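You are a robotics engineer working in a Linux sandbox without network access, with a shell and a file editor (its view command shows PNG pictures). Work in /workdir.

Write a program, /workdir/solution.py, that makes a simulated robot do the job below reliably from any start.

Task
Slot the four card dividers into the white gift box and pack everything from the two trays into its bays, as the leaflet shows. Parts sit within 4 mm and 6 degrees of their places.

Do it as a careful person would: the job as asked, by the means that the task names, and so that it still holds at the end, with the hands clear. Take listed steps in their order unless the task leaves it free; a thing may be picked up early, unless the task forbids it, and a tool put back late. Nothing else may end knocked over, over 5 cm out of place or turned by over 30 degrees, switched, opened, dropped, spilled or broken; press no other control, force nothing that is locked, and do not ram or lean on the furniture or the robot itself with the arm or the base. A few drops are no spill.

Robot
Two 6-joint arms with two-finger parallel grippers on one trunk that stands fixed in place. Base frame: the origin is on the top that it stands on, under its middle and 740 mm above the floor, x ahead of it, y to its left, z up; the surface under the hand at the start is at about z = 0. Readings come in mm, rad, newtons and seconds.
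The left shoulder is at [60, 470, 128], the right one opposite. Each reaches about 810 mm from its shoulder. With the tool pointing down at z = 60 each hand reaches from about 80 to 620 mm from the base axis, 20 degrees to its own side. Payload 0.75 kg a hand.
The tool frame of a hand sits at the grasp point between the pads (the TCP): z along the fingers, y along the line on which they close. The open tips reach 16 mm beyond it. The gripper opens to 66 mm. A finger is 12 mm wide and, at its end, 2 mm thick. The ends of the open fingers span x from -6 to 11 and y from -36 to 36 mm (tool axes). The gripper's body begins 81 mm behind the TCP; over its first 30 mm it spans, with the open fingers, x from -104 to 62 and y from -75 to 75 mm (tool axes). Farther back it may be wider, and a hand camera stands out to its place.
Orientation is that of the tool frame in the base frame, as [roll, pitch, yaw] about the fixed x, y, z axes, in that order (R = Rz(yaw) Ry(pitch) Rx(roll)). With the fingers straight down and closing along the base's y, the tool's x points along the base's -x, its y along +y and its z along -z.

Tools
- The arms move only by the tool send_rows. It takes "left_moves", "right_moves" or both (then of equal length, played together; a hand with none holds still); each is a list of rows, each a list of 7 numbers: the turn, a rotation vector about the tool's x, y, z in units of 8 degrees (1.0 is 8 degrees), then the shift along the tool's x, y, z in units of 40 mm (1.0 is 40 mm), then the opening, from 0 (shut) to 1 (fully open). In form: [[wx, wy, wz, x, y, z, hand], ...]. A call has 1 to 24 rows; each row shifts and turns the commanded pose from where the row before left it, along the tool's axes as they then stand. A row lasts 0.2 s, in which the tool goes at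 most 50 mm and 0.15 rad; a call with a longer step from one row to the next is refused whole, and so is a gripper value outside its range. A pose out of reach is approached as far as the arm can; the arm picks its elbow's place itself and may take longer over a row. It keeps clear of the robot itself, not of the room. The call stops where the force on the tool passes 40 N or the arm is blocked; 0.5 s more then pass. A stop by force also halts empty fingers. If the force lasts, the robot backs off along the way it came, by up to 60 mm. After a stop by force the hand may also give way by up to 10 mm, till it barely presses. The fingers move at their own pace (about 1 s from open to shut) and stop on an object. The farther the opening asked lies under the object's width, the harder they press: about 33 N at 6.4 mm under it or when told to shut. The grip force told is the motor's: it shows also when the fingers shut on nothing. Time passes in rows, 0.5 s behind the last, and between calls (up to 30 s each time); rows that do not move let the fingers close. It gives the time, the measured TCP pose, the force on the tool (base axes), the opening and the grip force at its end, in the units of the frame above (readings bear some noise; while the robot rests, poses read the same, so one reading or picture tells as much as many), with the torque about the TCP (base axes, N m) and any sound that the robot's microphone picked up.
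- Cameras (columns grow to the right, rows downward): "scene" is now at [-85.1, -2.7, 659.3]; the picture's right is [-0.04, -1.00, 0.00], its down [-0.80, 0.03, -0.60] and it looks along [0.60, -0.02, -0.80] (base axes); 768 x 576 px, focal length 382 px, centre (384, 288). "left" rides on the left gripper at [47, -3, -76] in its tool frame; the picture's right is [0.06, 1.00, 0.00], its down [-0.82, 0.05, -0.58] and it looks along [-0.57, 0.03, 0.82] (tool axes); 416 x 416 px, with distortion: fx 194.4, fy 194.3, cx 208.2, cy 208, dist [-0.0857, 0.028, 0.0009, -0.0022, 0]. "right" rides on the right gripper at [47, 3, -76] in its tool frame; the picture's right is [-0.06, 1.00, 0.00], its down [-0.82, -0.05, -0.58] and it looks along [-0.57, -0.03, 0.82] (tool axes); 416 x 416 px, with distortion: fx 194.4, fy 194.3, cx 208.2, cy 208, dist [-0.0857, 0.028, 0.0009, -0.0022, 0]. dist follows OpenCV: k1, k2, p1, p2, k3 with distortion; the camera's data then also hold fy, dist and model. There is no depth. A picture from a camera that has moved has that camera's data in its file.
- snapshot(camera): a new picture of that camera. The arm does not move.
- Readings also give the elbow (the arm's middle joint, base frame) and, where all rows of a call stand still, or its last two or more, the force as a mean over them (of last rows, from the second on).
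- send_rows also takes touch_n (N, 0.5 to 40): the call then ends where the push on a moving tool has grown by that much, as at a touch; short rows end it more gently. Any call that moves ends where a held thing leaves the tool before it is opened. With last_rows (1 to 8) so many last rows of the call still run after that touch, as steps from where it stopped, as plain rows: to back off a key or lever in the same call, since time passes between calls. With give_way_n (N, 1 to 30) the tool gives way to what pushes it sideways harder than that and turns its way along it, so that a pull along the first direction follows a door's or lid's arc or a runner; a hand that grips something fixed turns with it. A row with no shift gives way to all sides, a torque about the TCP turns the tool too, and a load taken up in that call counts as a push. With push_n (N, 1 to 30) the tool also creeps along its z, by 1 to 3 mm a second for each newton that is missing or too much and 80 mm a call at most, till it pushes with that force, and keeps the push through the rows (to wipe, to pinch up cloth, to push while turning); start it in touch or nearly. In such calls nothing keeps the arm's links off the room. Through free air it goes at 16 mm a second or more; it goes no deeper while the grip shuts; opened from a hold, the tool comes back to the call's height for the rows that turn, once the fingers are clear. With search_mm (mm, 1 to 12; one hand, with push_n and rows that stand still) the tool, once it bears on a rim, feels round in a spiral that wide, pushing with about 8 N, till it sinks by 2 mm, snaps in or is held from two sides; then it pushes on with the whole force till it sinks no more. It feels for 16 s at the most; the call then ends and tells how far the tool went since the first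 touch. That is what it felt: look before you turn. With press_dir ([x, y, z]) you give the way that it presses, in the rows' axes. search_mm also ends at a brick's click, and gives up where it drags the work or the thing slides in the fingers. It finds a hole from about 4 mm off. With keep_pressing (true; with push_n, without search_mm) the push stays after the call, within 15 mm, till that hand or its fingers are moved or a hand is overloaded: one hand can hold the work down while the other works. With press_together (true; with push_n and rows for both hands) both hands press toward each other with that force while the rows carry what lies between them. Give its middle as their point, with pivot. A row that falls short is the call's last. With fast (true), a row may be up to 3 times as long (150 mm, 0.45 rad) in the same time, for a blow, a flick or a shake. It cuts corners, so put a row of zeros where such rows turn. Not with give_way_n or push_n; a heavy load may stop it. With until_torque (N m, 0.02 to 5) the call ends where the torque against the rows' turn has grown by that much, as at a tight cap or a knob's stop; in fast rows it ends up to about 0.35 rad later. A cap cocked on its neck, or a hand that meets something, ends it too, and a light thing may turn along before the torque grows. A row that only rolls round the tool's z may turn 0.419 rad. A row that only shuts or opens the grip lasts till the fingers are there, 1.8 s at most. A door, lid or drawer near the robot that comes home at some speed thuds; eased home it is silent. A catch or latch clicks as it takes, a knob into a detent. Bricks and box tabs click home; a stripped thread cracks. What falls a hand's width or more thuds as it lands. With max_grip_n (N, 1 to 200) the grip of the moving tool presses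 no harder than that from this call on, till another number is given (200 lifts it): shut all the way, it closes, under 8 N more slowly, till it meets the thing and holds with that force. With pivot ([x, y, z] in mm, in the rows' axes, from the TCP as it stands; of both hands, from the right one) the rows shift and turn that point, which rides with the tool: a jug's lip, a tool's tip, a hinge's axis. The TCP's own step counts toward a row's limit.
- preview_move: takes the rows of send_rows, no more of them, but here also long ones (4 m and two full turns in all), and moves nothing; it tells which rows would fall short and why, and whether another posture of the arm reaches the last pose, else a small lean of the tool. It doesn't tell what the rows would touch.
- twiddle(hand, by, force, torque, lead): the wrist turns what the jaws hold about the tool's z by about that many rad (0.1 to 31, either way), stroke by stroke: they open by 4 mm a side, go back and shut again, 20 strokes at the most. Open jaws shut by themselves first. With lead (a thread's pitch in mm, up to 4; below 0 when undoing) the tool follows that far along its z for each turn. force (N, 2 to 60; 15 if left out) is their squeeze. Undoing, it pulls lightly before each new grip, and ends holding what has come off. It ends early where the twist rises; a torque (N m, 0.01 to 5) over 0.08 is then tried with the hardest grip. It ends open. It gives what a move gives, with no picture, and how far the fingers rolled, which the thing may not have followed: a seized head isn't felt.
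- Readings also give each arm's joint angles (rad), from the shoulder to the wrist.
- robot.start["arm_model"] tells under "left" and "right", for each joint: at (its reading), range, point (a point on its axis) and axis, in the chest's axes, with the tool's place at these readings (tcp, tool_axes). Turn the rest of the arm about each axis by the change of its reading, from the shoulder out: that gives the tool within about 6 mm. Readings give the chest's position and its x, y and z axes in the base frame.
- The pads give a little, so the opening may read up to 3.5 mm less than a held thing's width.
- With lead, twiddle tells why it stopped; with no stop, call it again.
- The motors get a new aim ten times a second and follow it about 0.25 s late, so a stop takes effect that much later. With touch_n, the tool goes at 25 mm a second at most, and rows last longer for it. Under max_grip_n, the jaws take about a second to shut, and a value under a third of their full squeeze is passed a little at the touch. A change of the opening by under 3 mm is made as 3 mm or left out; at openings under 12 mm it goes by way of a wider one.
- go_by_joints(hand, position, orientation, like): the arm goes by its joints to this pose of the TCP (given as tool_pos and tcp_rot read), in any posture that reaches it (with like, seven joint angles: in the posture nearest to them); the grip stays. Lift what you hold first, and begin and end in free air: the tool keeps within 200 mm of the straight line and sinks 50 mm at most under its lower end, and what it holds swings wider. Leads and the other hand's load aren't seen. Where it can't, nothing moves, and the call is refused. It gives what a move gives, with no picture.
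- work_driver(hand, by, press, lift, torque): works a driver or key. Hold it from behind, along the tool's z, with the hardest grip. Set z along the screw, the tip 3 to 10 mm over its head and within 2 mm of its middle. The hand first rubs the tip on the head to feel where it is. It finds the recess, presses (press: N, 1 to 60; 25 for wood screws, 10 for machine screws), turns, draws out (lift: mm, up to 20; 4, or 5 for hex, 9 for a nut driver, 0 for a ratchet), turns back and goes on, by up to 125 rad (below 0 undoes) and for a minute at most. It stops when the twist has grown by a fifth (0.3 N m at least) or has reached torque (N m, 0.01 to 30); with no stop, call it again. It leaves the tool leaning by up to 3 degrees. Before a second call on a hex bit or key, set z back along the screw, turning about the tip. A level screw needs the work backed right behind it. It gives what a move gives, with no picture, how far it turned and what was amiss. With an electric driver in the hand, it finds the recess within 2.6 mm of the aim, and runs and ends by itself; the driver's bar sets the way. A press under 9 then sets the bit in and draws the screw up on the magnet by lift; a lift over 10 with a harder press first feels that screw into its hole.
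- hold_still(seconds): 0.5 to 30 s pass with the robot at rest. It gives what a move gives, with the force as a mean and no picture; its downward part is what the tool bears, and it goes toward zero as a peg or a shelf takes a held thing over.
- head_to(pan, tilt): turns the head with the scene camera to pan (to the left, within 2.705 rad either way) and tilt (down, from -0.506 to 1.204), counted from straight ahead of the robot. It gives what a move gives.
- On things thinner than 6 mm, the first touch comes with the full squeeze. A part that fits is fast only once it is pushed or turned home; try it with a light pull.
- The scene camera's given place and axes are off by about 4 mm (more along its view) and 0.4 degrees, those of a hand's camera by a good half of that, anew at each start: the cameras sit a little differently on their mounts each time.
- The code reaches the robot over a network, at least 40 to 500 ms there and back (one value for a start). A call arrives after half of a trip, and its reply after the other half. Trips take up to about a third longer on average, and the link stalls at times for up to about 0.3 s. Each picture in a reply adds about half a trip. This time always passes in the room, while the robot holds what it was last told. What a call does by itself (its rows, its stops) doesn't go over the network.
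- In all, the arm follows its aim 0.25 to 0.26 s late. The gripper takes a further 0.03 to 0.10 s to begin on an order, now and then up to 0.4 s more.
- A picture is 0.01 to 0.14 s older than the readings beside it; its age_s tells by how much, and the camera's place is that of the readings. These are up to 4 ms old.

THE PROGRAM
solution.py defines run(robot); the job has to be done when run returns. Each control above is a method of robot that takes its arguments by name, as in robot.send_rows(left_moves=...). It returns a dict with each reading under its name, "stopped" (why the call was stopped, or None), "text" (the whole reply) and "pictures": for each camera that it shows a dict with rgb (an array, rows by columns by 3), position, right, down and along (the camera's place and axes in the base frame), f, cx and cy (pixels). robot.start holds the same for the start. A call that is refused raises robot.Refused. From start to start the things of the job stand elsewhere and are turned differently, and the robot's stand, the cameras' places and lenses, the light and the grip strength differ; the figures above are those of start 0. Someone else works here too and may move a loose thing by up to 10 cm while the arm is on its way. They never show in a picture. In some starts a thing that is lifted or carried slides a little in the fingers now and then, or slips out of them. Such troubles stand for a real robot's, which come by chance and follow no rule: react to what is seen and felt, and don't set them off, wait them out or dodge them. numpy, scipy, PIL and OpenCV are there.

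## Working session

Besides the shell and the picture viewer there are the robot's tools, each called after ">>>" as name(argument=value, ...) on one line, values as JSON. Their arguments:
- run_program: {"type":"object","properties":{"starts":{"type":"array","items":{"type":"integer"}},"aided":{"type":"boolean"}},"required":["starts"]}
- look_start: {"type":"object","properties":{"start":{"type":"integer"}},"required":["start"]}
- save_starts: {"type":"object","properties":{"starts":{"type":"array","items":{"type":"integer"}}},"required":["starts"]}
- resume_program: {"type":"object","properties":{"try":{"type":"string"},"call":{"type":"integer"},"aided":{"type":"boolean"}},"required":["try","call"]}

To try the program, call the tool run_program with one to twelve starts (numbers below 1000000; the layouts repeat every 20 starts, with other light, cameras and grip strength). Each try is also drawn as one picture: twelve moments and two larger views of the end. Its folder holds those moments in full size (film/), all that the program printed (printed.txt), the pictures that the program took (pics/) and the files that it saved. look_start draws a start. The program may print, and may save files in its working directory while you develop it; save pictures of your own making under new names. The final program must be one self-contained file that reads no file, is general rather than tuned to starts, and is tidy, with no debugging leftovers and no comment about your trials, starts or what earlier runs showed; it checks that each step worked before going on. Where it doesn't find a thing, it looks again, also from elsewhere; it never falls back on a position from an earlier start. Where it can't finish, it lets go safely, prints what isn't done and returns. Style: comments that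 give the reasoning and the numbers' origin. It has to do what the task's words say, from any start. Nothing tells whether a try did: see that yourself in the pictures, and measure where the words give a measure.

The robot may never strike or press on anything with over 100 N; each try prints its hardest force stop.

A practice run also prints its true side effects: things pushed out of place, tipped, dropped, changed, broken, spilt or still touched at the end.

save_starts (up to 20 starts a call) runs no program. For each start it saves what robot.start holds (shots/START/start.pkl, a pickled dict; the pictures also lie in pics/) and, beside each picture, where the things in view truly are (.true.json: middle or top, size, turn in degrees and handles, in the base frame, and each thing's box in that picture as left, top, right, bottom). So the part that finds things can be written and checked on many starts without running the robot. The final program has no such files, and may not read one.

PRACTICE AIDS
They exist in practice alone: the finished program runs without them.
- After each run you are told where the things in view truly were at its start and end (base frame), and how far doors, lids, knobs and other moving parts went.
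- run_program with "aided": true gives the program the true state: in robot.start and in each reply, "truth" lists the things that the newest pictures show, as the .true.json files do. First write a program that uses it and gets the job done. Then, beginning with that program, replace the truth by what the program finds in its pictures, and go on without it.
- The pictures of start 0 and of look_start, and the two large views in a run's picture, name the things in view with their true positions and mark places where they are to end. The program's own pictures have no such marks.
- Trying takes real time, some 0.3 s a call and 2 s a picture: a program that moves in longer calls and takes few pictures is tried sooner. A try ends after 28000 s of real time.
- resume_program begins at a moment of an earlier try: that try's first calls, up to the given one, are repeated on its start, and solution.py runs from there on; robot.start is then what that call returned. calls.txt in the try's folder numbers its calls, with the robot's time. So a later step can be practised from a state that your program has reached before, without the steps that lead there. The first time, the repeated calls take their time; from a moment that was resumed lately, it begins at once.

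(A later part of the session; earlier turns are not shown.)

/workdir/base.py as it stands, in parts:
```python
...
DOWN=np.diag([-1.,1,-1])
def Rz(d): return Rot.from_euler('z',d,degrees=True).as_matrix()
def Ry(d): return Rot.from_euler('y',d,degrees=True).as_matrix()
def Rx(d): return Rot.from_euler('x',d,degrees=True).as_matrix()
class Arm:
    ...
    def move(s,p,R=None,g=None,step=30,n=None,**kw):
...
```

>>> run_program(starts=[0,19])

```text
start 0: the program ran to its end; ended at 270 s after 274 calls; force stops 0; side effects: none; picture: runs/005_start0/film.png
truly, at the start (base frame, mm): white gift box middle [377.0, -21.0, 31.0], turned -78.0 degrees; short divider middle [442.0, 290.0, 22.0], turned -90.0 degrees; short divider middle [410.0, 290.0, 22.0], turned -90.0 degrees; short divider middle [378.0, 291.0, 22.0], turned -90.0 degrees; long divider middle [475.0, 290.0, 22.0], turned -90.0 degrees; bottle insert middle [259.0, 204.0, 19.0], turned -90.0 degrees; gift bottle middle [255.0, -384.0, 46.0], turned -87.0 degrees; gift bottle middle [258.0, -444.0, 46.0], turned -87.0 degrees; spare battery middle [287.0, 399.0, 36.0], turned -90.0 degrees; travel charger middle [322.0, 283.0, 16.0], turned -90.0 degrees; cream gift tube middle [418.0, -223.0, 18.0], turned -87.0 degrees; spare battery middle [286.0, 341.0, 36.0], turned -90.0 degrees; travel charger middle [258.0, 284.0, 16.0], turned -90.0 degrees; cream gift tube middle [422.0, -287.0, 18.0], turned -87.0 degrees; coiled cable middle [325.0, 203.0, 13.0], turned 0.0 degrees; tea carton middle [329.0, -411.0, 19.0], turned 3.0 degrees
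truly, at the end (base frame, mm): white gift box middle [377.0, -21.0, 31.0], turned -78.0 degrees; short divider middle [442.0, 290.0, 22.0], turned -90.0 degrees; short divider middle [410.0, 290.0, 22.0], turned -90.0 degrees; short divider middle [378.0, 291.0, 22.0], turned -90.0 degrees; long divider middle [475.0, 290.0, 22.0], turned -90.0 degrees; bottle insert middle [259.0, 204.0, 19.0], turned -90.0 degrees; gift bottle middle [255.0, -384.0, 46.0], turned -87.0 degrees; gift bottle middle [258.0, -444.0, 46.0], turned -87.0 degrees; spare battery middle [287.0, 399.0, 36.0], turned -90.0 degrees; travel charger middle [322.0, 283.0, 16.0], turned -90.0 degrees; cream gift tube middle [418.0, -223.0, 18.0], turned -87.0 degrees; spare battery middle [286.0, 341.0, 36.0], turned -90.0 degrees; travel charger middle [258.0, 284.0, 16.0], turned -90.0 degrees; cream gift tube middle [422.0, -287.0, 18.0], turned -87.0 degrees; coiled cable middle [325.0, 203.0, 13.0], turned 0.0 degrees; tea carton middle [329.0, -411.0, 19.0], turned 3.0 degrees
7, -5.3] None []
right t 249.2 cmd [348. -32. 122.] err [-42.5 -41.2 -38.2] [-1.56  4.26 14.5 ] F [-2.8, -4.6, -4.9] None []
right t 250.0 cmd [348. -32. 122.] err [-42.8 -40.7 -35.3] [-1.59  3.97 14.45] F [-4.2, -8.1, -4.4] None []
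right t 250.8 cmd [348. -32. 122.] err [-42.  -41.1 -33.5] [-1.25  3.89 14.44] F [-5.4, -9.2, -3.4] None []
right t 251.7 cmd [348. -32. 122.] err [-42.  -40.9 -32.3] [-0.97  3.81 14.43] F [-5.9, -9.5, -3.3] None []
right t 252.5 cmd [348. -32. 122.] err [-41.8 -40.1 -29.9] [-0.91  3.32 14.43] F [-7.2, -11.9, -3.2] None []
right t 253.3 cmd [348. -32. 122.] err [-42.2 -40.1 -27.3] [-1.    3.15 14.44] F [-8.5, -14.6, -2.1] None []
right t 254.2 cmd [348. -32. 122.] err [-42.6 -39.7 -27.1] [-1.09  2.98 14.39] F [-8.5, -13.6, -1.5] None []
right t 255.0 cmd [348. -32. 122.] err [-43.4 -39.4 -27.1] [-0.95  3.68 14.43] F [-4.9, -5.9, 1.1] None []
right t 255.9 cmd [348. -32. 122.] err [-42.1 -38.6 -27.4] [-0.91  3.84 14.43] F [1.5, 1.9, 2.6] None []
right t 256.7 cmd [348. -32. 122.] err [-41.4 -38.9 -29.6] [-0.98  3.93 14.43] F [3.1, 3.1, 2.8] None []
right t 257.5 cmd [348. -32. 122.] err [-41.9 -38.2 -31.7] [-1.31  3.76 14.49] F [5.2, 7.1, 2.5] None []
right t 258.4 cmd [348. -32. 122.] err [-42.3 -38.8 -34.1] [-1.43  4.25 14.48] F [7.0, 10.7, 1.1] None []
right t 259.2 cmd [348. -32. 122.] err [-41.4 -38.8 -35. ] [-1.56  4.33 14.48] F [7.6, 9.7, 2.5] None []
right t 260.0 cmd [348. -32. 122.] err [-41.1 -38.9 -35.4] [-1.83  4.   14.21] F [7.0, 12.0, 1.5] None []
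right t 260.9 cmd [348. -32. 122.] err [-41.6 -39.6 -38.1] [-1.84  4.1  14.51] F [8.9, 13.9, 1.0] None []
right t 261.7 cmd [348. -32. 122.] err [-41.6 -39.8 -38.3] [-1.98  4.07 14.41] F [7.3, 13.3, 0.4] None []
right t 262.5 cmd [348. -32. 122.] err [-41.8 -39.9 -38.5] [-1.9   4.09 14.68] F [8.1, 13.9, 0.5] None []
right t 263.4 cmd [348. -32. 122.] err [-41.9 -39.8 -38.5] [-1.88  4.1  15.01] F [7.0, 11.4, -1.4] None []
right t 264.2 cmd [348. -32. 122.] err [-42.  -39.7 -38.5] [-1.83  4.12 14.82] F [7.4, 11.6, -0.7] None []
right t 265.0 cmd [348. -32. 122.] err [-42.1 -39.7 -38.5] [-1.77  4.25 15.09] F [2.1, 4.3, -2.9] None []
right t 265.9 cmd [348. -32. 122.] err [-42.7 -40.5 -38.5] [-2.01  4.29 14.8 ] F [-1.9, -3.0, -4.3] None []
right t 266.7 cmd [348. -32. 122.] err [-42.9 -40.5 -38.4] [-1.99  4.36 15.12] F [2.7, 3.8, -2.0] None []
right t 269.8 cmd [ 250. -330.  250.] err [ 47.8 -48.3 -25.5] [-0.51  3.7  14.58] F [10.5, 4.3, 3.5] None []
real 207.85581946372986

start 19: the program ran to its end; ended at 358 s after 274 calls; force stops 0; side effects: none; picture: runs/005_start19/film.png
truly, at the start (base frame, mm): white gift box middle [378.0, -17.0, 31.0], turned -98.0 degrees; short divider middle [430.0, 288.0, 22.0], turned -88.0 degrees; short divider middle [398.0, 287.0, 22.0], turned -88.0 degrees; short divider middle [366.0, 286.0, 22.0], turned -88.0 degrees; long divider middle [463.0, 289.0, 22.0], turned -88.0 degrees; bottle insert middle [251.0, 194.0, 19.0], turned -88.0 degrees; gift bottle middle [255.0, -389.0, 46.0], turned -88.0 degrees; gift bottle middle [258.0, -449.0, 46.0], turned -88.0 degrees; spare battery middle [271.0, 391.0, 36.0], turned -88.0 degrees; travel charger middle [311.0, 276.0, 16.0], turned -88.0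 degrees; cream gift tube middle [420.0, -230.0, 18.0], turned -88.0 degrees; spare battery middle [273.0, 333.0, 36.0], turned -88.0 degrees; travel charger middle [247.0, 274.0, 16.0], turned -88.0 degrees; cream gift tube middle [422.0, -294.0, 18.0], turned -88.0 degrees; coiled cable middle [317.0, 196.0, 13.0], turned 2.0 degrees; tea carton middle [329.0, -416.0, 19.0], turned 2.0 degrees
truly, at the end (base frame, mm): white gift box middle [378.0, -17.0, 31.0], turned -98.0 degrees; short divider middle [430.0, 288.0, 22.0], turned -88.0 degrees; short divider middle [398.0, 287.0, 22.0], turned -88.0 degrees; short divider middle [366.0, 286.0, 22.0], turned -88.0 degrees; long divider middle [463.0, 289.0, 22.0], turned -88.0 degrees; bottle insert middle [251.0, 194.0, 19.0], turned -88.0 degrees; gift bottle middle [255.0, -389.0, 46.0], turned -88.0 degrees; gift bottle middle [258.0, -449.0, 46.0], turned -88.0 degrees; spare battery middle [271.0, 391.0, 36.0], turned -88.0 degrees; travel charger middle [311.0, 276.0, 16.0], turned -88.0 degrees; cream gift tube middle [420.0, -230.0, 18.0], turned -88.0 degrees; spare battery middle [273.0, 333.0, 36.0], turned -88.0 degrees; travel charger middle [247.0, 274.0, 16.0], turned -88.0 degrees; cream gift tube middle [422.0, -294.0, 18.0], turned -88.0 degrees; coiled cable middle [317.0, 196.0, 13.0], turned 2.0 degrees; tea carton middle [329.0, -416.0, 19.0], turned 2.0 degrees
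 -2.1, -4.1] None []
right t 330.6 cmd [348. -32. 122.] err [-42.  -40.9 -37.2] [-1.55  4.14 14.73] F [-1.4, -3.2, -4.2] None []
right t 331.8 cmd [348. -32. 122.] err [-40.7 -40.5 -32.6] [-1.33  4.06 14.84] F [-5.4, -9.1, -3.6] None []
right t 332.9 cmd [348. -32. 122.] err [-41.2 -40.2 -32.5] [-1.04  3.92 14.83] F [-2.0, -3.5, -2.0] None []
right t 334.0 cmd [348. -32. 122.] err [-41.1 -40.7 -30.3] [-1.02  3.69 14.71] F [-4.7, -9.6, -2.2] None []
right t 335.1 cmd [348. -32. 122.] err [-41.2 -40.3 -26.9] [-1.06  3.41 15.12] F [-7.7, -13.7, -2.7] None []
right t 336.2 cmd [348. -32. 122.] err [-41.5 -40.2 -26.8] [-1.01  3.09 15.13] F [-4.8, -7.0, -1.1] None []
right t 337.3 cmd [348. -32. 122.] err [-42.5 -40.2 -27.2] [-1.04  3.27 15.25] F [-8.9, -13.6, -3.0] None []
right t 338.5 cmd [348. -32. 122.] err [-42.4 -39.9 -27.2] [-0.99  3.78 15.24] F [-3.9, -5.6, 1.6] None []
right t 339.6 cmd [348. -32. 122.] err [-41.  -39.4 -27.3] [-0.89  3.9  15.23] F [2.8, 2.9, 4.0] None []
right t 340.7 cmd [348. -32. 122.] err [-40.1 -40.3 -29.9] [-1.13  4.03 14.83] F [3.4, 3.6, 2.7] None []
right t 342.1 cmd [348. -32. 122.] err [-40.  -39.9 -32. ] [-1.37  4.09 14.83] F [6.1, 8.3, 2.2] None []
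right t 343.2 cmd [348. -32. 122.] err [-40.5 -40.2 -35.5] [-1.55  4.17 14.71] F [8.8, 11.6, 2.5] None []
right t 344.4 cmd [348. -32. 122.] err [-40.6 -40.2 -35.8] [-1.61  4.67 14.71] F [7.3, 11.2, 2.0] None []
right t 345.5 cmd [348. -32. 122.] err [-41.  -40.6 -37.4] [-1.89  4.33 14.61] F [7.4, 12.2, 1.4] None []
right t 346.6 cmd [348. -32. 122.] err [-40.8 -40.3 -37.6] [-1.8   4.22 14.51] F [7.7, 12.3, 1.5] None []
right t 347.8 cmd [348. -32. 122.] err [-40.7 -40.2 -37.9] [-1.9   4.19 14.81] F [8.7, 12.6, 0.0] None []
right t 349.0 cmd [348. -32. 122.] err [-40.9 -40.1 -37.9] [-1.88  4.2  15.2 ] F [5.0, 6.6, -2.9] None []
right t 350.1 cmd [348. -32. 122.] err [-41.  -40.3 -37.9] [-1.85  4.22 15.3 ] F [2.3, 3.2, -2.6] None []
right t 351.2 cmd [348. -32. 122.] err [-41.  -40.4 -38.8] [-1.86  4.23 15.17] F [1.9, 3.4, -3.6] None []
right t 352.4 cmd [348. -32. 122.] err [-41.2 -41.  -39.5] [-1.89  4.23 15.32] F [5.9, 8.6, -1.0] None []
right t 353.5 cmd [348. -32. 122.] err [-41.4 -41.3 -39.9] [-1.9   4.25 15.08] F [9.1, 13.4, 0.9] None []
right t 354.6 cmd [348. -32. 122.] err [-41.5 -41.3 -39.9] [-1.86  4.2  15.29] F [3.6, 6.2, -3.6] None []
right t 358.0 cmd [ 250. -330.  250.] err [ 49.1 -48.1 -25.8] [-0.61  4.38 14.98] F [6.0, 4.1, -1.8] None []
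real 256.22450518608093
```

```bash
cd /workdir; ls runs; for d in runs/005* runs/006*; do grep -v "^left t\|^right t" $d/printed.txt | cut -c1-300 | head -30; done
```

```text
002_start19
003_start0
004_start0
005_start0
005_start19
every row is in reach
left hand would fall short: row 1 (row 1: the arm is stretched; short by 189.0 mm and 0.0 rad; no clear posture reaches the last pose from here)
TEXT taken
TEXT taken
TEXT taken
TEXT taken
TEXT taken
TEXT taken
TEXT taken
TEXT taken
TEXT taken
TEXT taken
TEXT taken
TEXT taken
TEXT taken
TEXT taken
TEXT taken
TEXT taken
TEXT taken
TEXT taken
TEXT taken
TEXT taken
TEXT taken
TEXT taken
TEXT taken
TEXT taken
TEXT taken
TEXT taken
TEXT taken
TEXT taken
every row is in reach
left hand would fall short: row 1 (row 1: the arm is stretched; short by 188.0 mm and 0.0 rad; no clear posture reaches the last pose from here)
TEXT taken
TEXT taken
TEXT taken
TEXT taken
TEXT taken
TEXT taken
TEXT taken
TEXT taken
TEXT taken
TEXT taken
TEXT taken
TEXT taken
TEXT taken
TEXT taken
TEXT taken
TEXT taken
TEXT taken
TEXT taken
TEXT taken
TEXT taken
TEXT taken
TEXT taken
TEXT taken
TEXT taken
TEXT taken
TEXT taken
TEXT taken
TEXT takengrep: runs/006*/printed.txt: No such file or directory
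```

```bash
cd /workdir; cat > kin.py <<'EOF'
import numpy as np
from scipy.spatial.transform import Rotation as Rot
np.set_printoptions(precision=2, suppress=True, linewidth=170)
J6=[0,1,3,4,5,6]
class Kin:
    def __init__(s,m,chest=(0,0,128.1)):
        s.at=np.array(m['at'])[J6]; s.pt=np.array(m['point'])[J6]+chest; s.ax=np.array(m['axis'])[J6]; s.ax/=np.linalg.norm(s.ax,axis=1)[:,None]
        s.tcp=np.array(m['tcp'])+chest; s.R=Rot.from_matrix(np.array(m['tool_axes']).T).as_matrix(); s.rng=np.array(m['range'])[J6]
    def fk(s,q,jac=False):
        R=np.eye(3);t=np.zeros(3);A=[];P=[]
        for i in range(6):
            A.append(R@s.ax[i]);P.append(R@s.pt[i]+t)
            Ri=Rot.from_rotvec(s.ax[i]*(q[i]-s.at[i])).as_matrix()
            t=t+R@(s.pt[i]-Ri@s.pt[i]);R=R@Ri
        p=R@s.tcp+t
        if jac:
            A=np.array(A);return p,R@s.R,np.vstack([np.cross(A,p-np.array(P)).T,A.T])
        return p,R@s.R
    def ik(s,p,R,q):
        q=np.array(q,float)
        for _ in range(30):
            pc,Rc,J=s.fk(q,True)
            e=np.r_[p-pc,Rot.from_matrix(R@Rc.T).as_rotvec()]
            d=np.linalg.solve(J,e); q+=d*min(1,0.3/max(1e-9,abs(d).max()))
            if abs(d).max()<1e-7:break
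        return q
EOF
cat > an1.py <<'EOF'
import pickle,sys
from kin import *
am,log=pickle.load(open(sys.argv[1],'rb'))
side=sys.argv[2]
K=Kin(am[side]); qp=None
for l in log:
    if l['side']!=side or l['tag'] not in sys.argv[3].split(','): continue
    r=l['r']; q=np.array(r[side+'_joint angles'])[J6]
    pm=np.array(r[side+'_tool_pos']);Rm=Rot.from_euler('xyz',r[side+'_tcp_rot']).as_matrix()
    p,R,J=K.fk(q,True); qc=K.ik(l['p'],l['R'],q); qm=K.ik(pm,Rm,q)
    tau=J.T@np.r_[np.array(r[side+'_wrist_force'])/1000,r[side+'_moment']]
    mv=(qc-qp) if qp is not None else qc*0
    print(l['tag'][:5].ljust(5),'fk-rd',np.round(p-pm,1),'dqc',np.round(mv*1000).astype(int),'qc-q',np.round((qc-qm)*1000).astype(int),'tau',tau, r['stopped'] or '')
    qp=qc
EOF
python3 an1.py runs/005_start0/log.pkl left gbj,big,hold; python3 an1.py runs/005_start0/log.pkl left small | head -54
```

```text
gbj   fk-rd [ 0.  -0.3 -0.4] dqc [0 0 0 0 0 0] qc-q [  3 -34  -2   0   1   3] tau [ 0.05 -0.42 -4.32  0.02 -2.73 -0.07] 
big   fk-rd [-0.4 -0.1  0.4] dqc [   94   898 -1196   -26   512  -403] qc-q [  27   55    5  -16  -14 -130] tau [-0.09  0.4   1.75  0.09  2.65 -0.05] 
hold  fk-rd [-0.2 -0.3 -0.1] dqc [ 0  3 -7  0  4  0] qc-q [  26   59   -1  -13  -11 -130] tau [-0.16  0.78  1.71  0.05  2.26 -0.03] 
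big   fk-rd [ 0.3 -0.   0.1] dqc [   6 -208  230 -205 -132  882] qc-q [   5  355 -631  -22  261 -208] tau [ 0.61 -1.11 -5.5  -0.22 -3.96 -0.05] 
big   fk-rd [-0.1  0.1  0.4] dqc [  12  167 -277  137  111 -675] qc-q [  18   47   50   70  -59 -315] tau [ 0.19 -0.49  0.4   0.02  1.21  0.07] 
big   fk-rd [ 0.1  0.2 -0.3] dqc [ 18  31  -3  75 -41 -71] qc-q [  -41   563 -1074    58   550  -486] tau [ 0.09 -0.44 -5.13 -0.27 -3.7  -0.05] 
big   fk-rd [ 0.2  0.4 -0.5] dqc [ -77   59 -296   80  226  860] qc-q [  -32   659 -1201    68   615  -412] tau [ 0.28  3.41  1.94  0.01 -0.34 -0.05] 
big   fk-rd [-0.2  0.3 -0.2] dqc [  33   -5  171 -143 -264 -304] qc-q [  -29   653 -1198    87   564  -524] tau [ 0.17 -1.46 -3.94 -0.09 -2.29  0.06] 
big   fk-rd [-0.1  0.1  0.4] dqc [ -45 -567  858    7 -303 -403] qc-q [-132  402 -647  101  250 -604] tau [ 0.02 -0.22 -4.15 -0.29 -3.1   0.03] 
hold  fk-rd [-0.2  0.3 -0.1] dqc [0 0 0 0 0 0] qc-q [-132  406 -652  101  251 -602] tau [ 0.43 -0.31 -4.35 -0.1  -3.12  0.04] 
big   fk-rd [ 0.1 -0.2  0.4] dqc [  17  445 -683  148  163  598] qc-q [  -54   654 -1137   152   572  -458] tau [ 0.23  1.21  4.61  0.16  3.14 -0.03] 
big   fk-rd [ 0.4 -0.6  0. ] dqc [ 143 -518  854 -315 -235 -566] qc-q [-157  219 -403   70   73 -642] tau [ 0.56  0.09 -4.15 -0.28 -3.32 -0.  ] 
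big   fk-rd [-0.4  0.  -0. ] dqc [  10  541 -900   67  224  567] qc-q [ -64  510 -932  147  364 -568] tau [-1.02  1.48  4.75  0.41  3.57 -0.03] 
big   fk-rd [-0.2  0.2 -0.1] dqc [-110  122 -161  281  132 -265] qc-q [  -39   636 -1198   134   642  -427] tau [ 0.66 -0.97 -5.63  0.08 -3.93 -0.03] 
big   fk-rd [0.4 0.1 0.7] dqc [ -62 -527  926  -57 -173 -585] qc-q [-103  385 -645   13  366 -522] tau [-0.44  0.06 -4.08 -0.01 -3.16  0.05] 
big   fk-rd [0.2 0.1 0.2] dqc [ -78   70 -150   70   77  272] qc-q [ -81  497 -811   17  449 -452] tau [ 0.15 -0.63 -4.87  0.2  -2.84 -0.07] 
hold  fk-rd [ 0.3 -0.2  0.3] dqc [0 0 0 0 0 0] qc-q [ -80  497 -811   16  449 -454] tau [-0.48 -0.21 -4.26 -0.09 -2.66 -0.04] 
big   fk-rd [-0.3 -0.3 -0.2] dqc [  14  425 -823  -30  301  109] qc-q [   -5   711 -1200    56   612  -375] tau [ 0.2   1.61  4.92  0.09  3.08 -0.01] 
big   fk-rd [-0.2 -0.1  0.2] dqc [ 136 -567 1014 -242 -638 2117] qc-q [ -55  323 -528   57  219    6] tau [ 0.27 -0.08 -4.48 -0.23 -3.39 -0.04] 
big   fk-rd [0.3 0.1 0.6] dqc [-293   56   82  421 -113 -387] qc-q [   7  305 -461   22  177  149] tau [ 0.65  1.45  4.78 -0.39  2.56 -0.06] 
big   fk-rd [ 0.1  0.3 -0.5] dqc [ 260  -78  -95 -302  363  238] qc-q [ -42  327 -538   48  222   39] tau [ 0.03  2.61  1.91  0.16 -0.31 -0.05] 
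big   fk-rd [ 0.2 -0.1  0.4] dqc [-168    7  141  134 -408 -481] qc-q [ -11  317 -454   37  177   93] tau [ 0.2  -1.81 -1.54  0.09 -0.11  0.02] 
big   fk-rd [-0.1 -0.1  0. ] dqc [ 264  195 -412 -219  560 -286] qc-q [ -69  412 -677   48  293  -25] tau [-1.1   1.38  4.91  0.06  2.67  0.03] 
hold  fk-rd [ 0.3  0.1 -0.1] dqc [0 0 0 0 0 0] qc-q [ -70  412 -676   49  291  -24] tau [-0.8   1.02  4.2   0.13  2.31  0.04] 
big   fk-rd [ 0.2 -0.  -0.4] dqc [-116  299 -570   31  294  -92] qc-q [ -59  365 -601   64  273   33] tau [-0.5   1.84  4.99  0.07  4.03  0.07] 
big   fk-rd [ 0.   0.5 -0.1] dqc [ 105   81 -237  -67   -4  598] qc-q [  -69   641 -1200    30   554   -47] tau [ 0.42 -0.86 -5.04 -0.18 -3.72 -0.03] 
big   fk-rd [ 0.2 -0.1  0.3] dqc [-126  -70  369  194 -341 -328] qc-q [ -54  362 -603   49  272   51] tau [ 0.14  2.46  5.76 -0.02  4.15 -0.01] 
big   fk-rd [-0.1  0.  -0.3] dqc [ -72  141 -355  108  253  121] qc-q [  -37   635 -1199    69   562   145] tau [ 0.16 -0.31 -4.4   0.1  -3.55 -0.02] 
big   fk-rd [-0.1  0.3 -0.8] dqc [  39 -255  528 -109 -123  145] qc-q [-42  62  -1  45 -29  54] tau [-0.39  3.04  4.81 -0.06  4.31 -0.09] 
big   fk-rd [ 0.2 -0.5  0.1] dqc [   90   216  -462   -38    47 -1567] qc-q [  -50   631 -1201    53   569    35] tau [ 0.25 -1.06 -5.73 -0.11 -4.03  0.04] 
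big   fk-rd [ 0.6 -0.   0.1] dqc [ -386 -1506  1866     0  -360  -387] qc-q [ 223  267 -195   17  -12  323] tau [ 0.19 -0.05 -2.21  0.14 -1.54  0.03] 
small fk-rd [ 0.1 -0.2  0.6] dqc [0 0 0 0 0 0] qc-q [  -55   631 -1201    52   568    39] tau [ 0.45  0.21 -3.23  0.02 -2.65  0.03] 
small fk-rd [-0.4 -0.2  0.4] dqc [-3  1  0  0 -1 -3] qc-q [  -56   631 -1199    52   566    38] tau [ 0.1   2.01  0.11 -0.05 -0.92  0.03] 
small fk-rd [ 0.5 -0.3  0.9] dqc [-3  4 -7  0  3 -3] qc-q [  -56   637 -1203    52   569    38] tau [0.15 3.11 2.89 0.04 0.64 0.03] 
small fk-rd [-0.  -0.2  0.7] dqc [-3  3 -5  0  2 -3] qc-q [  -56   638 -1199    52   566    39] tau [0.52 2.88 3.16 0.18 0.99 0.02] 
small fk-rd [0.1 0.1 0.6] dqc [-3  4 -7  0  3 -3] qc-q [  -54   643 -1200    50   569    41] tau [0.37 2.56 3.7  0.18 1.62 0.01] 
small fk-rd [-0.1  0.1  0.2] dqc [-3  5 -8  0  3 -3] qc-q [  -55   648 -1200    52   570    39] tau [0.03 2.51 4.26 0.05 2.12 0.02] 
small fk-rd [ 0.5 -0.2  0.7] dqc [ 3  1 -4  0  3  3] qc-q [  -52   650 -1203    52   573    42] tau [-0.27  0.93  2.2  -0.11  1.26  0.03] 
small fk-rd [ 0.7 -0.   0.4] dqc [ 3 -1  0  0  1  3] qc-q [  -51   649 -1201    52   572    44] tau [-0.51 -0.91 -2.59 -0.36 -1.64 -0.08] 
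small fk-rd [ 0.2 -0.4  0.5] dqc [ 3 -4  7  0 -3  3] qc-q [  -50   646 -1203    51   573    45] tau [-0.01 -1.31 -4.1  -0.21 -2.58 -0.06] 
small fk-rd [ 0.1 -0.   0.8] dqc [ 3 -4  7  0 -3  3] qc-q [  -50   640 -1201    51   570    45] tau [-0.31 -1.58 -4.65 -0.31 -2.9  -0.06] 
small fk-rd [0.4 0.6 0.5] dqc [ 3 -5  9  0 -4  3] qc-q [  -51   634 -1198    52   567    44] tau [ 0.15 -0.33 -4.53 -0.14 -3.42 -0.06] 
small fk-rd [ 0.4 -0.1  0.7] dqc [ 3 -3  5  0 -2  3] qc-q [  -52   632 -1200    51   569    44] tau [-0.42 -0.77 -5.24 -0.37 -3.76 -0.03] 
small fk-rd [-0.5 -0.3  0. ] dqc [ 3 -7 12  0 -5  3] qc-q [  -53   633 -1201    51   568    42] tau [-0.32 -0.27 -4.91 -0.31 -3.73 -0.04] 
small fk-rd [ 0.2 -0.1  0.6] dqc [  3 -91 183   0 -92   3] qc-q [  -55   542 -1021    51   479    41] tau [-0.17 -0.92 -5.32 -0.3  -3.74 -0.07] 
small fk-rd [ 0.   0.3 -0.5] dqc [ 3 -4  6  0 -2  3] qc-q [  -56   542 -1021    51   479    39] tau [ 0.14 -0.99 -5.29 -0.15 -3.64 -0.06] 
small fk-rd [0.6 0.4 0.1] dqc [  3  47 -96   0  49   3] qc-q [  -55   591 -1122    51   531    39] tau [-0.31 -0.52 -4.9  -0.3  -3.55 -0.02] 
small fk-rd [-0.1  0.3  0.3] dqc [   3 -137  276    0 -139    3] qc-q [ -54  459 -854   51  395   39] tau [-0.32 -0.82 -5.43 -0.28 -3.83 -0.02] 
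small fk-rd [-0. -0. -1.] dqc [   3  103 -210    0  107    3] qc-q [  -53   566 -1072    51   505    40] tau [-0.14 -0.77 -5.24 -0.24 -3.7  -0.04] 
small fk-rd [0.  0.2 0.1] dqc [ -2 -51 101   0 -50  -2] qc-q [ -55  519 -976   51  457   38] tau [-0.52 -0.29 -5.08 -0.35 -3.78 -0.01] 
small fk-rd [-0.1 -0.3 -0.1] dqc [ -2 -37  73   0 -36  -2] qc-q [ -56  491 -918   51  427   37] tau [ 0.29 -0.73 -5.22 -0.02 -3.66 -0.02] 
small fk-rd [-0.2 -0.1 -0.6] dqc [ -2 -26  51   0 -25  -2] qc-q [ -58  473 -877   51  405   34] tau [ 0.19 -0.22 -4.81 -0.07 -3.55 -0.03] 
small fk-rd [ 0.2 -0.2  0.4] dqc [ -2 -22  42   0 -20  -2] qc-q [ -59  457 -843   51  388   33] tau [ 0.13 -0.6  -5.13 -0.07 -3.62  0.05] 
small fk-rd [0.4 0.2 0.2] dqc [ -2 -19  36   0 -17  -2] qc-q [ -59  444 -818   51  376   32] tau [ 0.56 -0.68 -5.34  0.07 -3.74  0.03] 
small fk-rd [0.2 0.1 0.4] dqc [ -2 -17  32   0 -15  -2] qc-q [ -58  432 -793   51  362   34] tau [ 0.51 -0.77 -4.98  0.09 -3.36  0.05] 
small fk-rd [ 0.2  0.  -0.1] dqc [  2  17 -32   0  15   2] qc-q [ -56  452 -828   51  378   35] tau [-0.29  1.35 -0.86 -0.16 -1.27  0.  ] 
small fk-rd [ 0.2 -0.1  0. ] dqc [  2  19 -36   0  17   2] qc-q [ -54  472 -863   51  399   38] tau [0.39 2.45 3.08 0.23 1.04 0.02] 
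small fk-rd [ 0.1 -0.3  0.4] dqc [  2  22 -42   0  20   2] qc-q [ -53  493 -891   52  413   40] tau [ 0.09  2.4   3.83  0.14  1.67 -0.01] 
small fk-rd [-0.1 -0.2  0.2] dqc [  2  26 -51   0  25   2] qc-q [ -53  518 -931   51  431   41] tau [-0.72  1.79  3.87 -0.25  2.01 -0.07] 
small fk-rd [-0.1  0.1 -0. ] dqc [  2  37 -73   0  36   2] qc-q [ -53  556 -996   51  465   41] tau [-0.17  1.94  4.95  0.01  2.83 -0.03] 
small fk-rd [-0.1  0.1  0.2] dqc [   2   68 -135    0   67    2] qc-q [  -54   622 -1120    51   527    40] tau [-0.04  1.46  4.98  0.07  3.11 -0.07] 
small fk-rd [-0.  -0.1  0.3] dqc [  2 -27  56   0 -29   2] qc-q [  -55   589 -1054    52   493    39] tau [-0.47  1.3   4.92 -0.1   3.13 -0.03] 
small fk-rd [0.3 0.1 0.3] dqc [ 2  0  2  0 -2  2] qc-q [  -54   586 -1049    52   491    40] tau [-0.46  1.26  4.81 -0.08  3.09 -0.06] 
small fk-rd [ 0.1  0.2 -0.2] dqc [   2   81 -162    0   81    2] qc-q [  -56   660 -1201    51   571    38] tau [-0.44  2.12  5.24 -0.06  3.01 -0.02] 
small fk-rd [-0.1 -0.   0.3] dqc [  2   7 -12   0   5   2] qc-q [  -56   661 -1201    51   570    38] tau [-0.37  2.18  5.33 -0.01  3.09 -0.03] 
small fk-rd [-0.  -0.2 -0.1] dqc [  2   6 -11   0   5   2] qc-q [  -56   662 -1202    51   570    38] tau [-0.76  2.12  5.62 -0.16  3.38 -0.05] 
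small fk-rd [0.1 0.1 0.5] dqc [  2   8 -14   0   6   2] qc-q [  -57   660 -1199    51   566    39] tau [-0.83  2.    5.25 -0.22  3.13 -0.02] 
small fk-rd [0.5 0.3 0.1] dqc [ 0 -4 -1  0  5  0] qc-q [  -59   657 -1199    51   567    36] tau [-0.74  1.63  4.68 -0.15  2.89 -0.  ] 
small fk-rd [0.7 0.1 0.8] dqc [  0   1 -11   0  10   0] qc-q [  -59   658 -1202    51   568    36] tau [-0.01  2.15  4.73  0.07  2.65 -0.05] 
small fk-rd [ 0.4 -0.2  0.7] dqc [  0   2 -14   0  12   0] qc-q [  -61   660 -1201    52   567    36] tau [-0.51  1.78  5.03 -0.07  3.14 -0.06] 
small fk-rd [0.3 0.2 0.6] dqc [ 0 -2 -5  0  7  0] qc-q [  -61   658 -1200    52   565    35] tau [-0.06  1.89  4.73  0.12  2.84 -0.01] 
small fk-rd [0.2 0.1 0.4] dqc [ 0 -1 -7  0  8  0] qc-q [  -61   657 -1200    52   566    36] tau [-0.5   2.18  4.89 -0.09  2.82 -0.01] 
small fk-rd [0.5 0.  0.9] dqc [  0   2 -14   0  12   0] qc-q [  -61   660 -1203    51   567    37] tau [-0.61  1.85  4.58 -0.13  2.76 -0.03] 
small fk-rd [-0.2 -0.4  0.8] dqc [ 0  4  0  0 -4  0] qc-q [  -61   665 -1203    51   565    37] tau [ 0.01 -0.75 -0.28 -0.01  0.34 -0.  ] 
small fk-rd [-0.1  0.1  0.5] dqc [ 0  4  2  0 -6  0] qc-q [  -62   667 -1200    52   566    36] tau [-0.32 -2.28 -2.22 -0.2  -0.51 -0.03] 
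small fk-rd [-0.1 -0.2  0.5] dqc [  0   0  10   0 -10   0] qc-q [  -61   668 -1201    51   567    36] tau [ 0.1  -2.3  -2.05 -0.03 -0.35 -0.05] 
small fk-rd [-0.1 -0.1  0.4] dqc [ 0  0  9  0 -9  0] qc-q [  -62   667 -1199    51   566    36] tau [-0.09 -2.43 -1.94 -0.09 -0.19 -0.01] 
small fk-rd [-0.2 -0.2  0.5] dqc [  0  -1  11   0 -10   0] qc-q [  -61   666 -1200    51   568    36] tau [-0.42 -1.97 -2.17 -0.24 -0.62 -0.01] 
small fk-rd [-0.3 -0.3  0.6] dqc [ 0  2  5  0 -7  0] qc-q [  -61   669 -1202    52   569    35] tau [ 0.06 -2.29 -2.02 -0.05 -0.33 -0.05] 
small fk-rd [-0.3  0.1 -0.2] dqc [  0  -2  14   0 -12   0] qc-q [  -61   664 -1199    51   568    35] tau [-0.06 -2.22 -2.31 -0.09 -0.6  -0.01] 
small fk-rd [-0.3 -0.4  0.3] dqc [ 0  4  1  0 -5  0] qc-q [  -61   667 -1201    52   571    36] tau [ 0.04 -2.33 -2.23 -0.05 -0.47 -0.05] 
small fk-rd [-0.1 -0.4  0.4] dqc [ 0  0  9  0 -9  0] qc-q [  -62   665 -1201    52   572    35] tau [ 0.38 -2.46 -2.2   0.05 -0.39 -0.02] 
small fk-rd [0.3 0.1 0.7] dqc [ 0  1  7  0 -8  0] qc-q [  -61   666 -1200    52   571    36] tau [ 0.09 -2.47 -1.83 -0.01 -0.07 -0.01] 
small fk-rd [ 0.3  0.5 -0.1] dqc [ 0  1  7  0 -8  0] qc-q [  -61   664 -1200    51   574    36] tau [ 0.37 -2.81 -2.08  0.09 -0.17  0.01] 
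small fk-rd [ 0.5 -0.2 -0.2] dqc [  0 -51 112   0 -61   0] qc-q [  -61   614 -1097    51   521    36] tau [-0.42 -2.27 -2.1  -0.25 -0.41 -0.02] 
```

```bash
cd /workdir; python3 -c "
import pickle,numpy as np
for s in (0,19):
  am,log=pickle.load(open(f'runs/005_start{s}/log.pkl','rb'))
  for side in ('left','right'):
    e=np.array([l['r'][side+'_joint angles'][3] for l in log if l['side']==side and l['tag']=='big']); print(s,side,np.sort(e)[:12])
"
cat base.py kin.py > solution.py; sed -i 's/^        print(s.side.*$//' solution.py; cat >> solution.py <<'EOF'
def run(robot):
    t0=time.time()
    log=[]
    L=Arm(robot,'left'); Rr=Arm(robot,'right')
    for A in (L,Rr): A.K=Kin(robot.start['arm_model'][A.side])
    def rec(A,tag):
        r={k:v for k,v in A.last.items() if k not in('pictures',)}
        log.append(dict(side=A.side,tag=tag,p=A.p.copy(),R=A.R.copy(),r=r))
    def gbj(A,p,R):
        A.last=robot.go_by_joints(hand=A.side,position=[float(v) for v in p],orientation=[float(v) for v in Rot.from_matrix(R).as_euler('xyz')])
        A.p=np.array(p,float);A.R=R; rec(A,'gbj')
    def snap(A):
        r=robot.snapshot(camera=A.side); A.last=r; rec(A,'snap'); log[-1]['pic']=r['pictures'][A.side]
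    rng=np.random.default_rng(0)
    gbj(Rr,[250,-330,250],DOWN); gbj(L,[300,150,200],DOWN)
    log.append(dict(side='scene',tag='scene',pic=robot.snapshot(camera='scene')['pictures']['scene']))
    for A,sg in ((L,1),(Rr,-1)):
        for i in range(22):
            while True:
                p=np.array([rng.uniform(280,420),-30+sg*rng.uniform(-30,130),rng.uniform(125,170)])
                R=Rz(rng.uniform(-30,30)+(0 if i<14 else -90*sg))@Rx(rng.uniform(-15,15))@Ry(rng.uniform(-20,15))@DOWN
                if np.linalg.norm(p-R[:,2]*200-[60,470*sg,128])<570: break
            A.move(p,R); rec(A,'big'); snap(A)
            if i%6==0:
                A.last=robot.hold_still(seconds=3); rec(A,'hold')
        A.move([330,70*sg,120],DOWN); rec(A,'big')
        if sg<0: A.move([250,330*sg,250],DOWN); rec(A,'big'); break
        q=A.K.ik(A.p,A.R,np.array(A.last[A.side+'_joint angles'])[J6])
        for j,st in enumerate((3,4,6,6,6,6)):
            for d in (1,1,1,1,1,1,-1,-1,-1,-1,-1,-1,-1,-1,-1,-1,-1,-1,1,1,1,1,1,1):
                q[j]+=d*st/1000
                A.move(*A.K.fk(q)); rec(A,'small')
        A.move([250,330*sg,250],DOWN); rec(A,'big')
    pickle.dump((robot.start['arm_model'],log),open('log.pkl','wb'))
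    print('real',time.time()-t0)
EOF
```

```text
0 left [0.239 0.293 0.496 0.791 0.923 1.14  1.147 1.154 1.168 1.173 1.232 1.234]
0 right [0.286 0.297 0.956 1.028 1.038 1.117 1.136 1.19  1.201 1.213 1.229 1.246]
19 left [0.244 0.264 0.534 0.826 0.956 1.154 1.164 1.171 1.178 1.194 1.25  1.253]
19 right [0.262 0.281 0.937 1.028 1.031 1.117 1.127 1.185 1.208 1.213 1.223 1.246]
```

>>> run_program(starts=[0,19,7])

```text
start 0: the program ran to its end; ended at 248 s after 247 calls; force stops 0; side effects: none; picture: runs/006_start0/film.png
truly, at the start (base frame, mm): white gift box middle [377.0, -21.0, 31.0], turned -78.0 degrees; short divider middle [442.0, 290.0, 22.0], turned -90.0 degrees; short divider middle [410.0, 290.0, 22.0], turned -90.0 degrees; short divider middle [378.0, 291.0, 22.0], turned -90.0 degrees; long divider middle [475.0, 290.0, 22.0], turned -90.0 degrees; bottle insert middle [259.0, 204.0, 19.0], turned -90.0 degrees; gift bottle middle [255.0, -384.0, 46.0], turned -87.0 degrees; gift bottle middle [258.0, -444.0, 46.0], turned -87.0 degrees; spare battery middle [287.0, 399.0, 36.0], turned -90.0 degrees; travel charger middle [322.0, 283.0, 16.0], turned -90.0 degrees; cream gift tube middle [418.0, -223.0, 18.0], turned -87.0 degrees; spare battery middle [286.0, 341.0, 36.0], turned -90.0 degrees; travel charger middle [258.0, 284.0, 16.0], turned -90.0 degrees; cream gift tube middle [422.0, -287.0, 18.0], turned -87.0 degrees; coiled cable middle [325.0, 203.0, 13.0], turned 0.0 degrees; tea carton middle [329.0, -411.0, 19.0], turned 3.0 degrees
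truly, at the end (base frame, mm): white gift box middle [377.0, -21.0, 31.0], turned -78.0 degrees; short divider middle [442.0, 290.0, 22.0], turned -90.0 degrees; short divider middle [410.0, 290.0, 22.0], turned -90.0 degrees; short divider middle [378.0, 291.0, 22.0], turned -90.0 degrees; long divider middle [475.0, 290.0, 22.0], turned -90.0 degrees; bottle insert middle [259.0, 204.0, 19.0], turned -90.0 degrees; gift bottle middle [255.0, -384.0, 46.0], turned -87.0 degrees; gift bottle middle [258.0, -444.0, 46.0], turned -87.0 degrees; spare battery middle [287.0, 399.0, 36.0], turned -90.0 degrees; travel charger middle [322.0, 283.0, 16.0], turned -90.0 degrees; cream gift tube middle [418.0, -223.0, 18.0], turned -87.0 degrees; spare battery middle [286.0, 341.0, 36.0], turned -90.0 degrees; travel charger middle [258.0, 284.0, 16.0], turned -90.0 degrees; cream gift tube middle [422.0, -287.0, 18.0], turned -87.0 degrees; coiled cable middle [325.0, 203.0, 13.0], turned 0.0 degrees; tea carton middle [329.0, -411.0, 19.0], turned 3.0 degrees
real 185.254821062088

start 19: the program ran to its end; ended at 328 s after 247 calls; force stops 0; side effects: none; picture: runs/006_start19/film.png
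truly, at the start (base frame, mm): white gift box middle [378.0, -17.0, 31.0], turned -98.0 degrees; short divider middle [430.0, 288.0, 22.0], turned -88.0 degrees; short divider middle [398.0, 287.0, 22.0], turned -88.0 degrees; short divider middle [366.0, 286.0, 22.0], turned -88.0 degrees; long divider middle [463.0, 289.0, 22.0], turned -88.0 degrees; bottle insert middle [251.0, 194.0, 19.0], turned -88.0 degrees; gift bottle middle [255.0, -389.0, 46.0], turned -88.0 degrees; gift bottle middle [258.0, -449.0, 46.0], turned -88.0 degrees; spare battery middle [271.0, 391.0, 36.0], turned -88.0 degrees; travel charger middle [311.0, 276.0, 16.0], turned -88.0 degrees; cream gift tube middle [420.0, -230.0, 18.0], turned -88.0 degrees; spare battery middle [273.0, 333.0, 36.0], turned -88.0 degrees; travel charger middle [247.0, 274.0, 16.0], turned -88.0 degrees; cream gift tube middle [422.0, -294.0, 18.0], turned -88.0 degrees; coiled cable middle [317.0, 196.0, 13.0], turned 2.0 degrees; tea carton middle [329.0, -416.0, 19.0], turned 2.0 degrees
truly, at the end (base frame, mm): white gift box middle [378.0, -17.0, 31.0], turned -98.0 degrees; short divider middle [430.0, 288.0, 22.0], turned -88.0 degrees; short divider middle [398.0, 287.0, 22.0], turned -88.0 degrees; short divider middle [366.0, 286.0, 22.0], turned -88.0 degrees; long divider middle [463.0, 289.0, 22.0], turned -88.0 degrees; bottle insert middle [251.0, 194.0, 19.0], turned -88.0 degrees; gift bottle middle [255.0, -389.0, 46.0], turned -88.0 degrees; gift bottle middle [258.0, -449.0, 46.0], turned -88.0 degrees; spare battery middle [271.0, 391.0, 36.0], turned -88.0 degrees; travel charger middle [311.0, 276.0, 16.0], turned -88.0 degrees; cream gift tube middle [420.0, -230.0, 18.0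], turned -88.0 degrees; spare battery middle [273.0, 333.0, 36.0], turned -88.0 degrees; travel charger middle [247.0, 274.0, 16.0], turned -88.0 degrees; cream gift tube middle [422.0, -294.0, 18.0], turned -88.0 degrees; coiled cable middle [317.0, 196.0, 13.0], turned 2.0 degrees; tea carton middle [329.0, -416.0, 19.0], turned 2.0 degrees
real 227.46804285049438

start 7: the program ran to its end; ended at 252 s after 247 calls; force stops 0; side effects: none; picture: runs/006_start7/film.png
truly, at the start (base frame, mm): white gift box middle [340.0, -36.0, 31.0], turned -85.0 degrees; short divider middle [436.0, 261.0, 22.0], turned -89.0 degrees; short divider middle [404.0, 261.0, 22.0], turned -89.0 degrees; short divider middle [372.0, 260.0, 22.0], turned -89.0 degrees; long divider middle [468.0, 262.0, 22.0], turned -89.0 degrees; bottle insert middle [255.0, 170.0, 19.0], turned -89.0 degrees; gift bottle middle [250.0, -387.0, 46.0], turned -89.0 degrees; gift bottle middle [251.0, -447.0, 46.0], turned -89.0 degrees; spare battery middle [278.0, 367.0, 36.0], turned -89.0 degrees; travel charger middle [316.0, 251.0, 16.0], turned -89.0 degrees; cream gift tube middle [419.0, -233.0, 18.0], turned -89.0 degrees; spare battery middle [279.0, 309.0, 36.0], turned -89.0 degrees; travel charger middle [252.0, 250.0, 16.0], turned -89.0 degrees; cream gift tube middle [420.0, -297.0, 18.0], turned -89.0 degrees; coiled cable middle [321.0, 171.0, 13.0], turned 1.0 degrees; tea carton middle [322.0, -417.0, 19.0], turned 1.0 degrees
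truly, at the end (base frame, mm): white gift box middle [340.0, -36.0, 31.0], turned -85.0 degrees; short divider middle [436.0, 261.0, 22.0], turned -89.0 degrees; short divider middle [404.0, 261.0, 22.0], turned -89.0 degrees; short divider middle [372.0, 260.0, 22.0], turned -89.0 degrees; long divider middle [468.0, 262.0, 22.0], turned -89.0 degrees; bottle insert middle [255.0, 170.0, 19.0], turned -89.0 degrees; gift bottle middle [250.0, -387.0, 46.0], turned -89.0 degrees; gift bottle middle [251.0, -447.0, 46.0], turned -89.0 degrees; spare battery middle [278.0, 367.0, 36.0], turned -89.0 degrees; travel charger middle [316.0, 251.0, 16.0], turned -89.0 degrees; cream gift tube middle [419.0, -233.0, 18.0], turned -89.0 degrees; spare battery middle [279.0, 309.0, 36.0], turned -89.0 degrees; travel charger middle [252.0, 250.0, 16.0], turned -89.0 degrees; cream gift tube middle [420.0, -297.0, 18.0], turned -89.0 degrees; coiled cable middle [321.0, 171.0, 13.0], turned 1.0 degrees; tea carton middle [322.0, -417.0, 19.0], turned 1.0 degrees
real 189.64775490760803
```

```bash
cd /workdir; python3 an1.py runs/006_start0/log.pkl left gbj,big,hold | cut -c1-5,30-200
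```

```text
gbj  dqc [0 0 0 0 0 0] qc-q [  3 -36   2   1  -2   2] tau [ 0.06 -0.42 -4.32  0.03 -2.73 -0.07] 
big  dqc [  62  247 -240 -140  -80  -76] qc-q [  1   1 -24  -6   0  -6] tau [-0.65  1.09  4.73  0.19  3.44  0.03] 
hold dqc [0 0 0 0 0 0] qc-q [  1   0 -23  -5   1  -2] tau [-0.84  1.4   4.75  0.09  3.22  0.07] 
big  dqc [ 210  -68  163 -234  -48  108] qc-q [  7 -38   3 -11  -5   8] tau [ 1.5  -0.13 -4.63 -0.11 -3.33 -0.03] 
big  dqc [-232  188 -263  431  320 -397] qc-q [ -4   0 -22   6  12  -3] tau [ 0.29  1.53  4.77 -0.03  2.96  0.06] 
big  dqc [ -96   75 -141   85   71  251] qc-q [ -2  -3 -17   7   4   5] tau [ 0.19  1.76  5.02 -0.4   3.37 -0.01] 
big  dqc [  54 -214  311   -4 -499  525] qc-q [  1 -46   8  -1 -13   3] tau [-0.96 -0.42 -4.86  0.03 -3.52  0.02] 
big  dqc [ 166  -95  114 -346  121  122] qc-q [  6 -41  -1  -7   8   3] tau [ 0.42 -0.2  -4.58 -0.17 -3.59 -0.  ] 
big  dqc [-306  385 -529  389  308 -625] qc-q [ -4  -3 -20   7   7  -4] tau [ 1.09  2.56  5.5  -0.14  3.82  0.03] 
hold dqc [0 0 0 0 0 0] qc-q [ -2  -6 -15   4   5  -3] tau [ 0.78  0.85  3.3  -0.05  2.69  0.04] 
big  dqc [ 413 -391  608 -509 -519  -55] qc-q [  7 -42   7 -11  -8  11] tau [ 0.72  0.09 -4.39 -0.25 -3.11  0.02] 
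big  dqc [-143  340 -593    8  270 -197] qc-q [ -1  -1 -27  -2   9  -4] tau [-0.66  2.32  5.46  0.59  4.02  0.04] 
big  dqc [  40 -115  165  182  -88  604] qc-q [  2 -50   8   5 -10   8] tau [ 0.2  -0.95 -5.41 -0.32 -4.23 -0.01] 
big  dqc [-216  -60  226  303   43   -1] qc-q [ -7 -43  10   9  -2  -6] tau [-0.7  -0.2  -4.9  -0.01 -4.07  0.06] 
big   [ 211  105 -180  -50  -26   42] qc-q [  4 -11  -6  -1  -9   0] tau [ 0.36  1.66  5.05 -0.09  3.71 -0.02] 
big  dqc [-260  -81   37   86  205 -613] qc-q [ -6 -44 -11   3   3 -10] tau [-0.01  2.94  1.66 -0.37 -0.39  0.02] 
hold dqc [0 0 0 0 0 0] qc-q [ -4 -45  -8   2  -3  -7] tau [ 0.69  3.1   1.63 -0.04 -0.5   0.05] 
big   [  94 -151  262 -136 -335  377] qc-q [  3 -44   6  -3  -8   1] tau [-0.88 -0.21 -4.77 -0.09 -3.34  0.02] 
big  dqc [  -94   326  -484    95   119 -2088] qc-q [ -6  -2 -23   7  13  -5] tau [ 0.73  2.69  5.95 -0.26  4.17  0.01] 
big  dqc [171 -23  78  79 103 754] qc-q [  1 -28   0   9   8   3] tau [-0.81 -1.99 -4.12  0.01 -2.93 -0.04] 
big  dqc [ -35  -72   16 -357 -240    4] qc-q [ -5 -55  10  -3 -14   3] tau [ 0.16 -0.5  -4.17 -0.05 -3.44 -0.01] 
big  dqc [ 162   76 -142  194  155   30] qc-q [  3  -9 -10   4   1   8] tau [ 0.3   2.43  5.86 -0.18  4.4  -0.03] 
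big  dqc [ -67 -340  545 -231  -32 -194] qc-q [ -6 -39  -1  -3   5  -8] tau [ 0.58 -0.31 -4.68  0.05 -3.2   0.06] 
hold dqc [0 0 0 0 0 0] qc-q [ -6 -39  -3  -2   3  -5] tau [ 0.75 -0.46 -4.95  0.08 -3.33  0.07] 
big  dqc [-216  143 -108  272  -87  103] qc-q [ -8  -8 -10  13  -2   1] tau [ 0.26  1.52  5.02 -0.25  3.44 -0.08] 
big  dqc [ -32    7  -43  -13 -190 -503] qc-q [ -5  -5 -13   7  -5  -8] tau [ 0.83  1.37  5.04 -0.    3.55 -0.05] 
big   [ 65 -44   3 -34 128 -10] qc-q [  2 -41  -8  -2   8  -4] tau [-0.67  0.61 -3.01 -0.07 -2.82  0.05] 
big   [ 101   83  -17  -69  187 1890] qc-q [ 1 -6 -8  7  5  3] tau [-0.09 -1.51 -0.76 -0.19  0.35 -0.07] 
big  dqc [-342 -865  622    0  244 -342] qc-q [-12 -28   5   2   5 -11] tau [ 0.15 -0.33 -3.02  0.18 -1.89 -0.03] 
```

```bash
cd /workdir; cat > an2.py <<'EOF'
import pickle,sys
from kin import *
import matplotlib; matplotlib.use('Agg'); import matplotlib.pyplot as plt
fig,ax=plt.subplots(3,6,figsize=(20,10))
for k,s in enumerate((0,19,7)):
    am,log=pickle.load(open(f'runs/006_start{s}/log.pkl','rb')); side='left'
    K=Kin(am[side]); QC=[];QM=[]
    for l in log:
        if l['side']!=side or l['tag']!='small': continue
        r=l['r']; q=np.array(r[side+'_joint angles'])[J6]
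        pm=np.array(r[side+'_tool_pos']);Rm=Rot.from_euler('xyz',r[side+'_tcp_rot']).as_matrix()
        QC.append(K.ik(l['p'],l['R'],q)); QM.append(K.ik(pm,Rm,q))
    QC=np.array(QC);QM=np.array(QM)
    for j in range(6):
        ax[k,j].plot((QC[:,j]-QC[0,j])*1000,'.-');ax[k,j].plot((QM[:,j]-QC[0,j])*1000,'.-');ax[k,j].set_xlim(max(0,24*j-12),24*j+36);ax[k,j].grid()
plt.tight_layout();plt.savefig('v/a.png',dpi=80)
EOF
python3 an2.py
```

```text
Traceback (most recent call last):
  File "/workdir/an2.py", line 3, in <module>
    import matplotlib; matplotlib.use('Agg'); import matplotlib.pyplot as plt
    ^^^^^^^^^^^^^^^^^
ModuleNotFoundError: No module named 'matplotlib'
```

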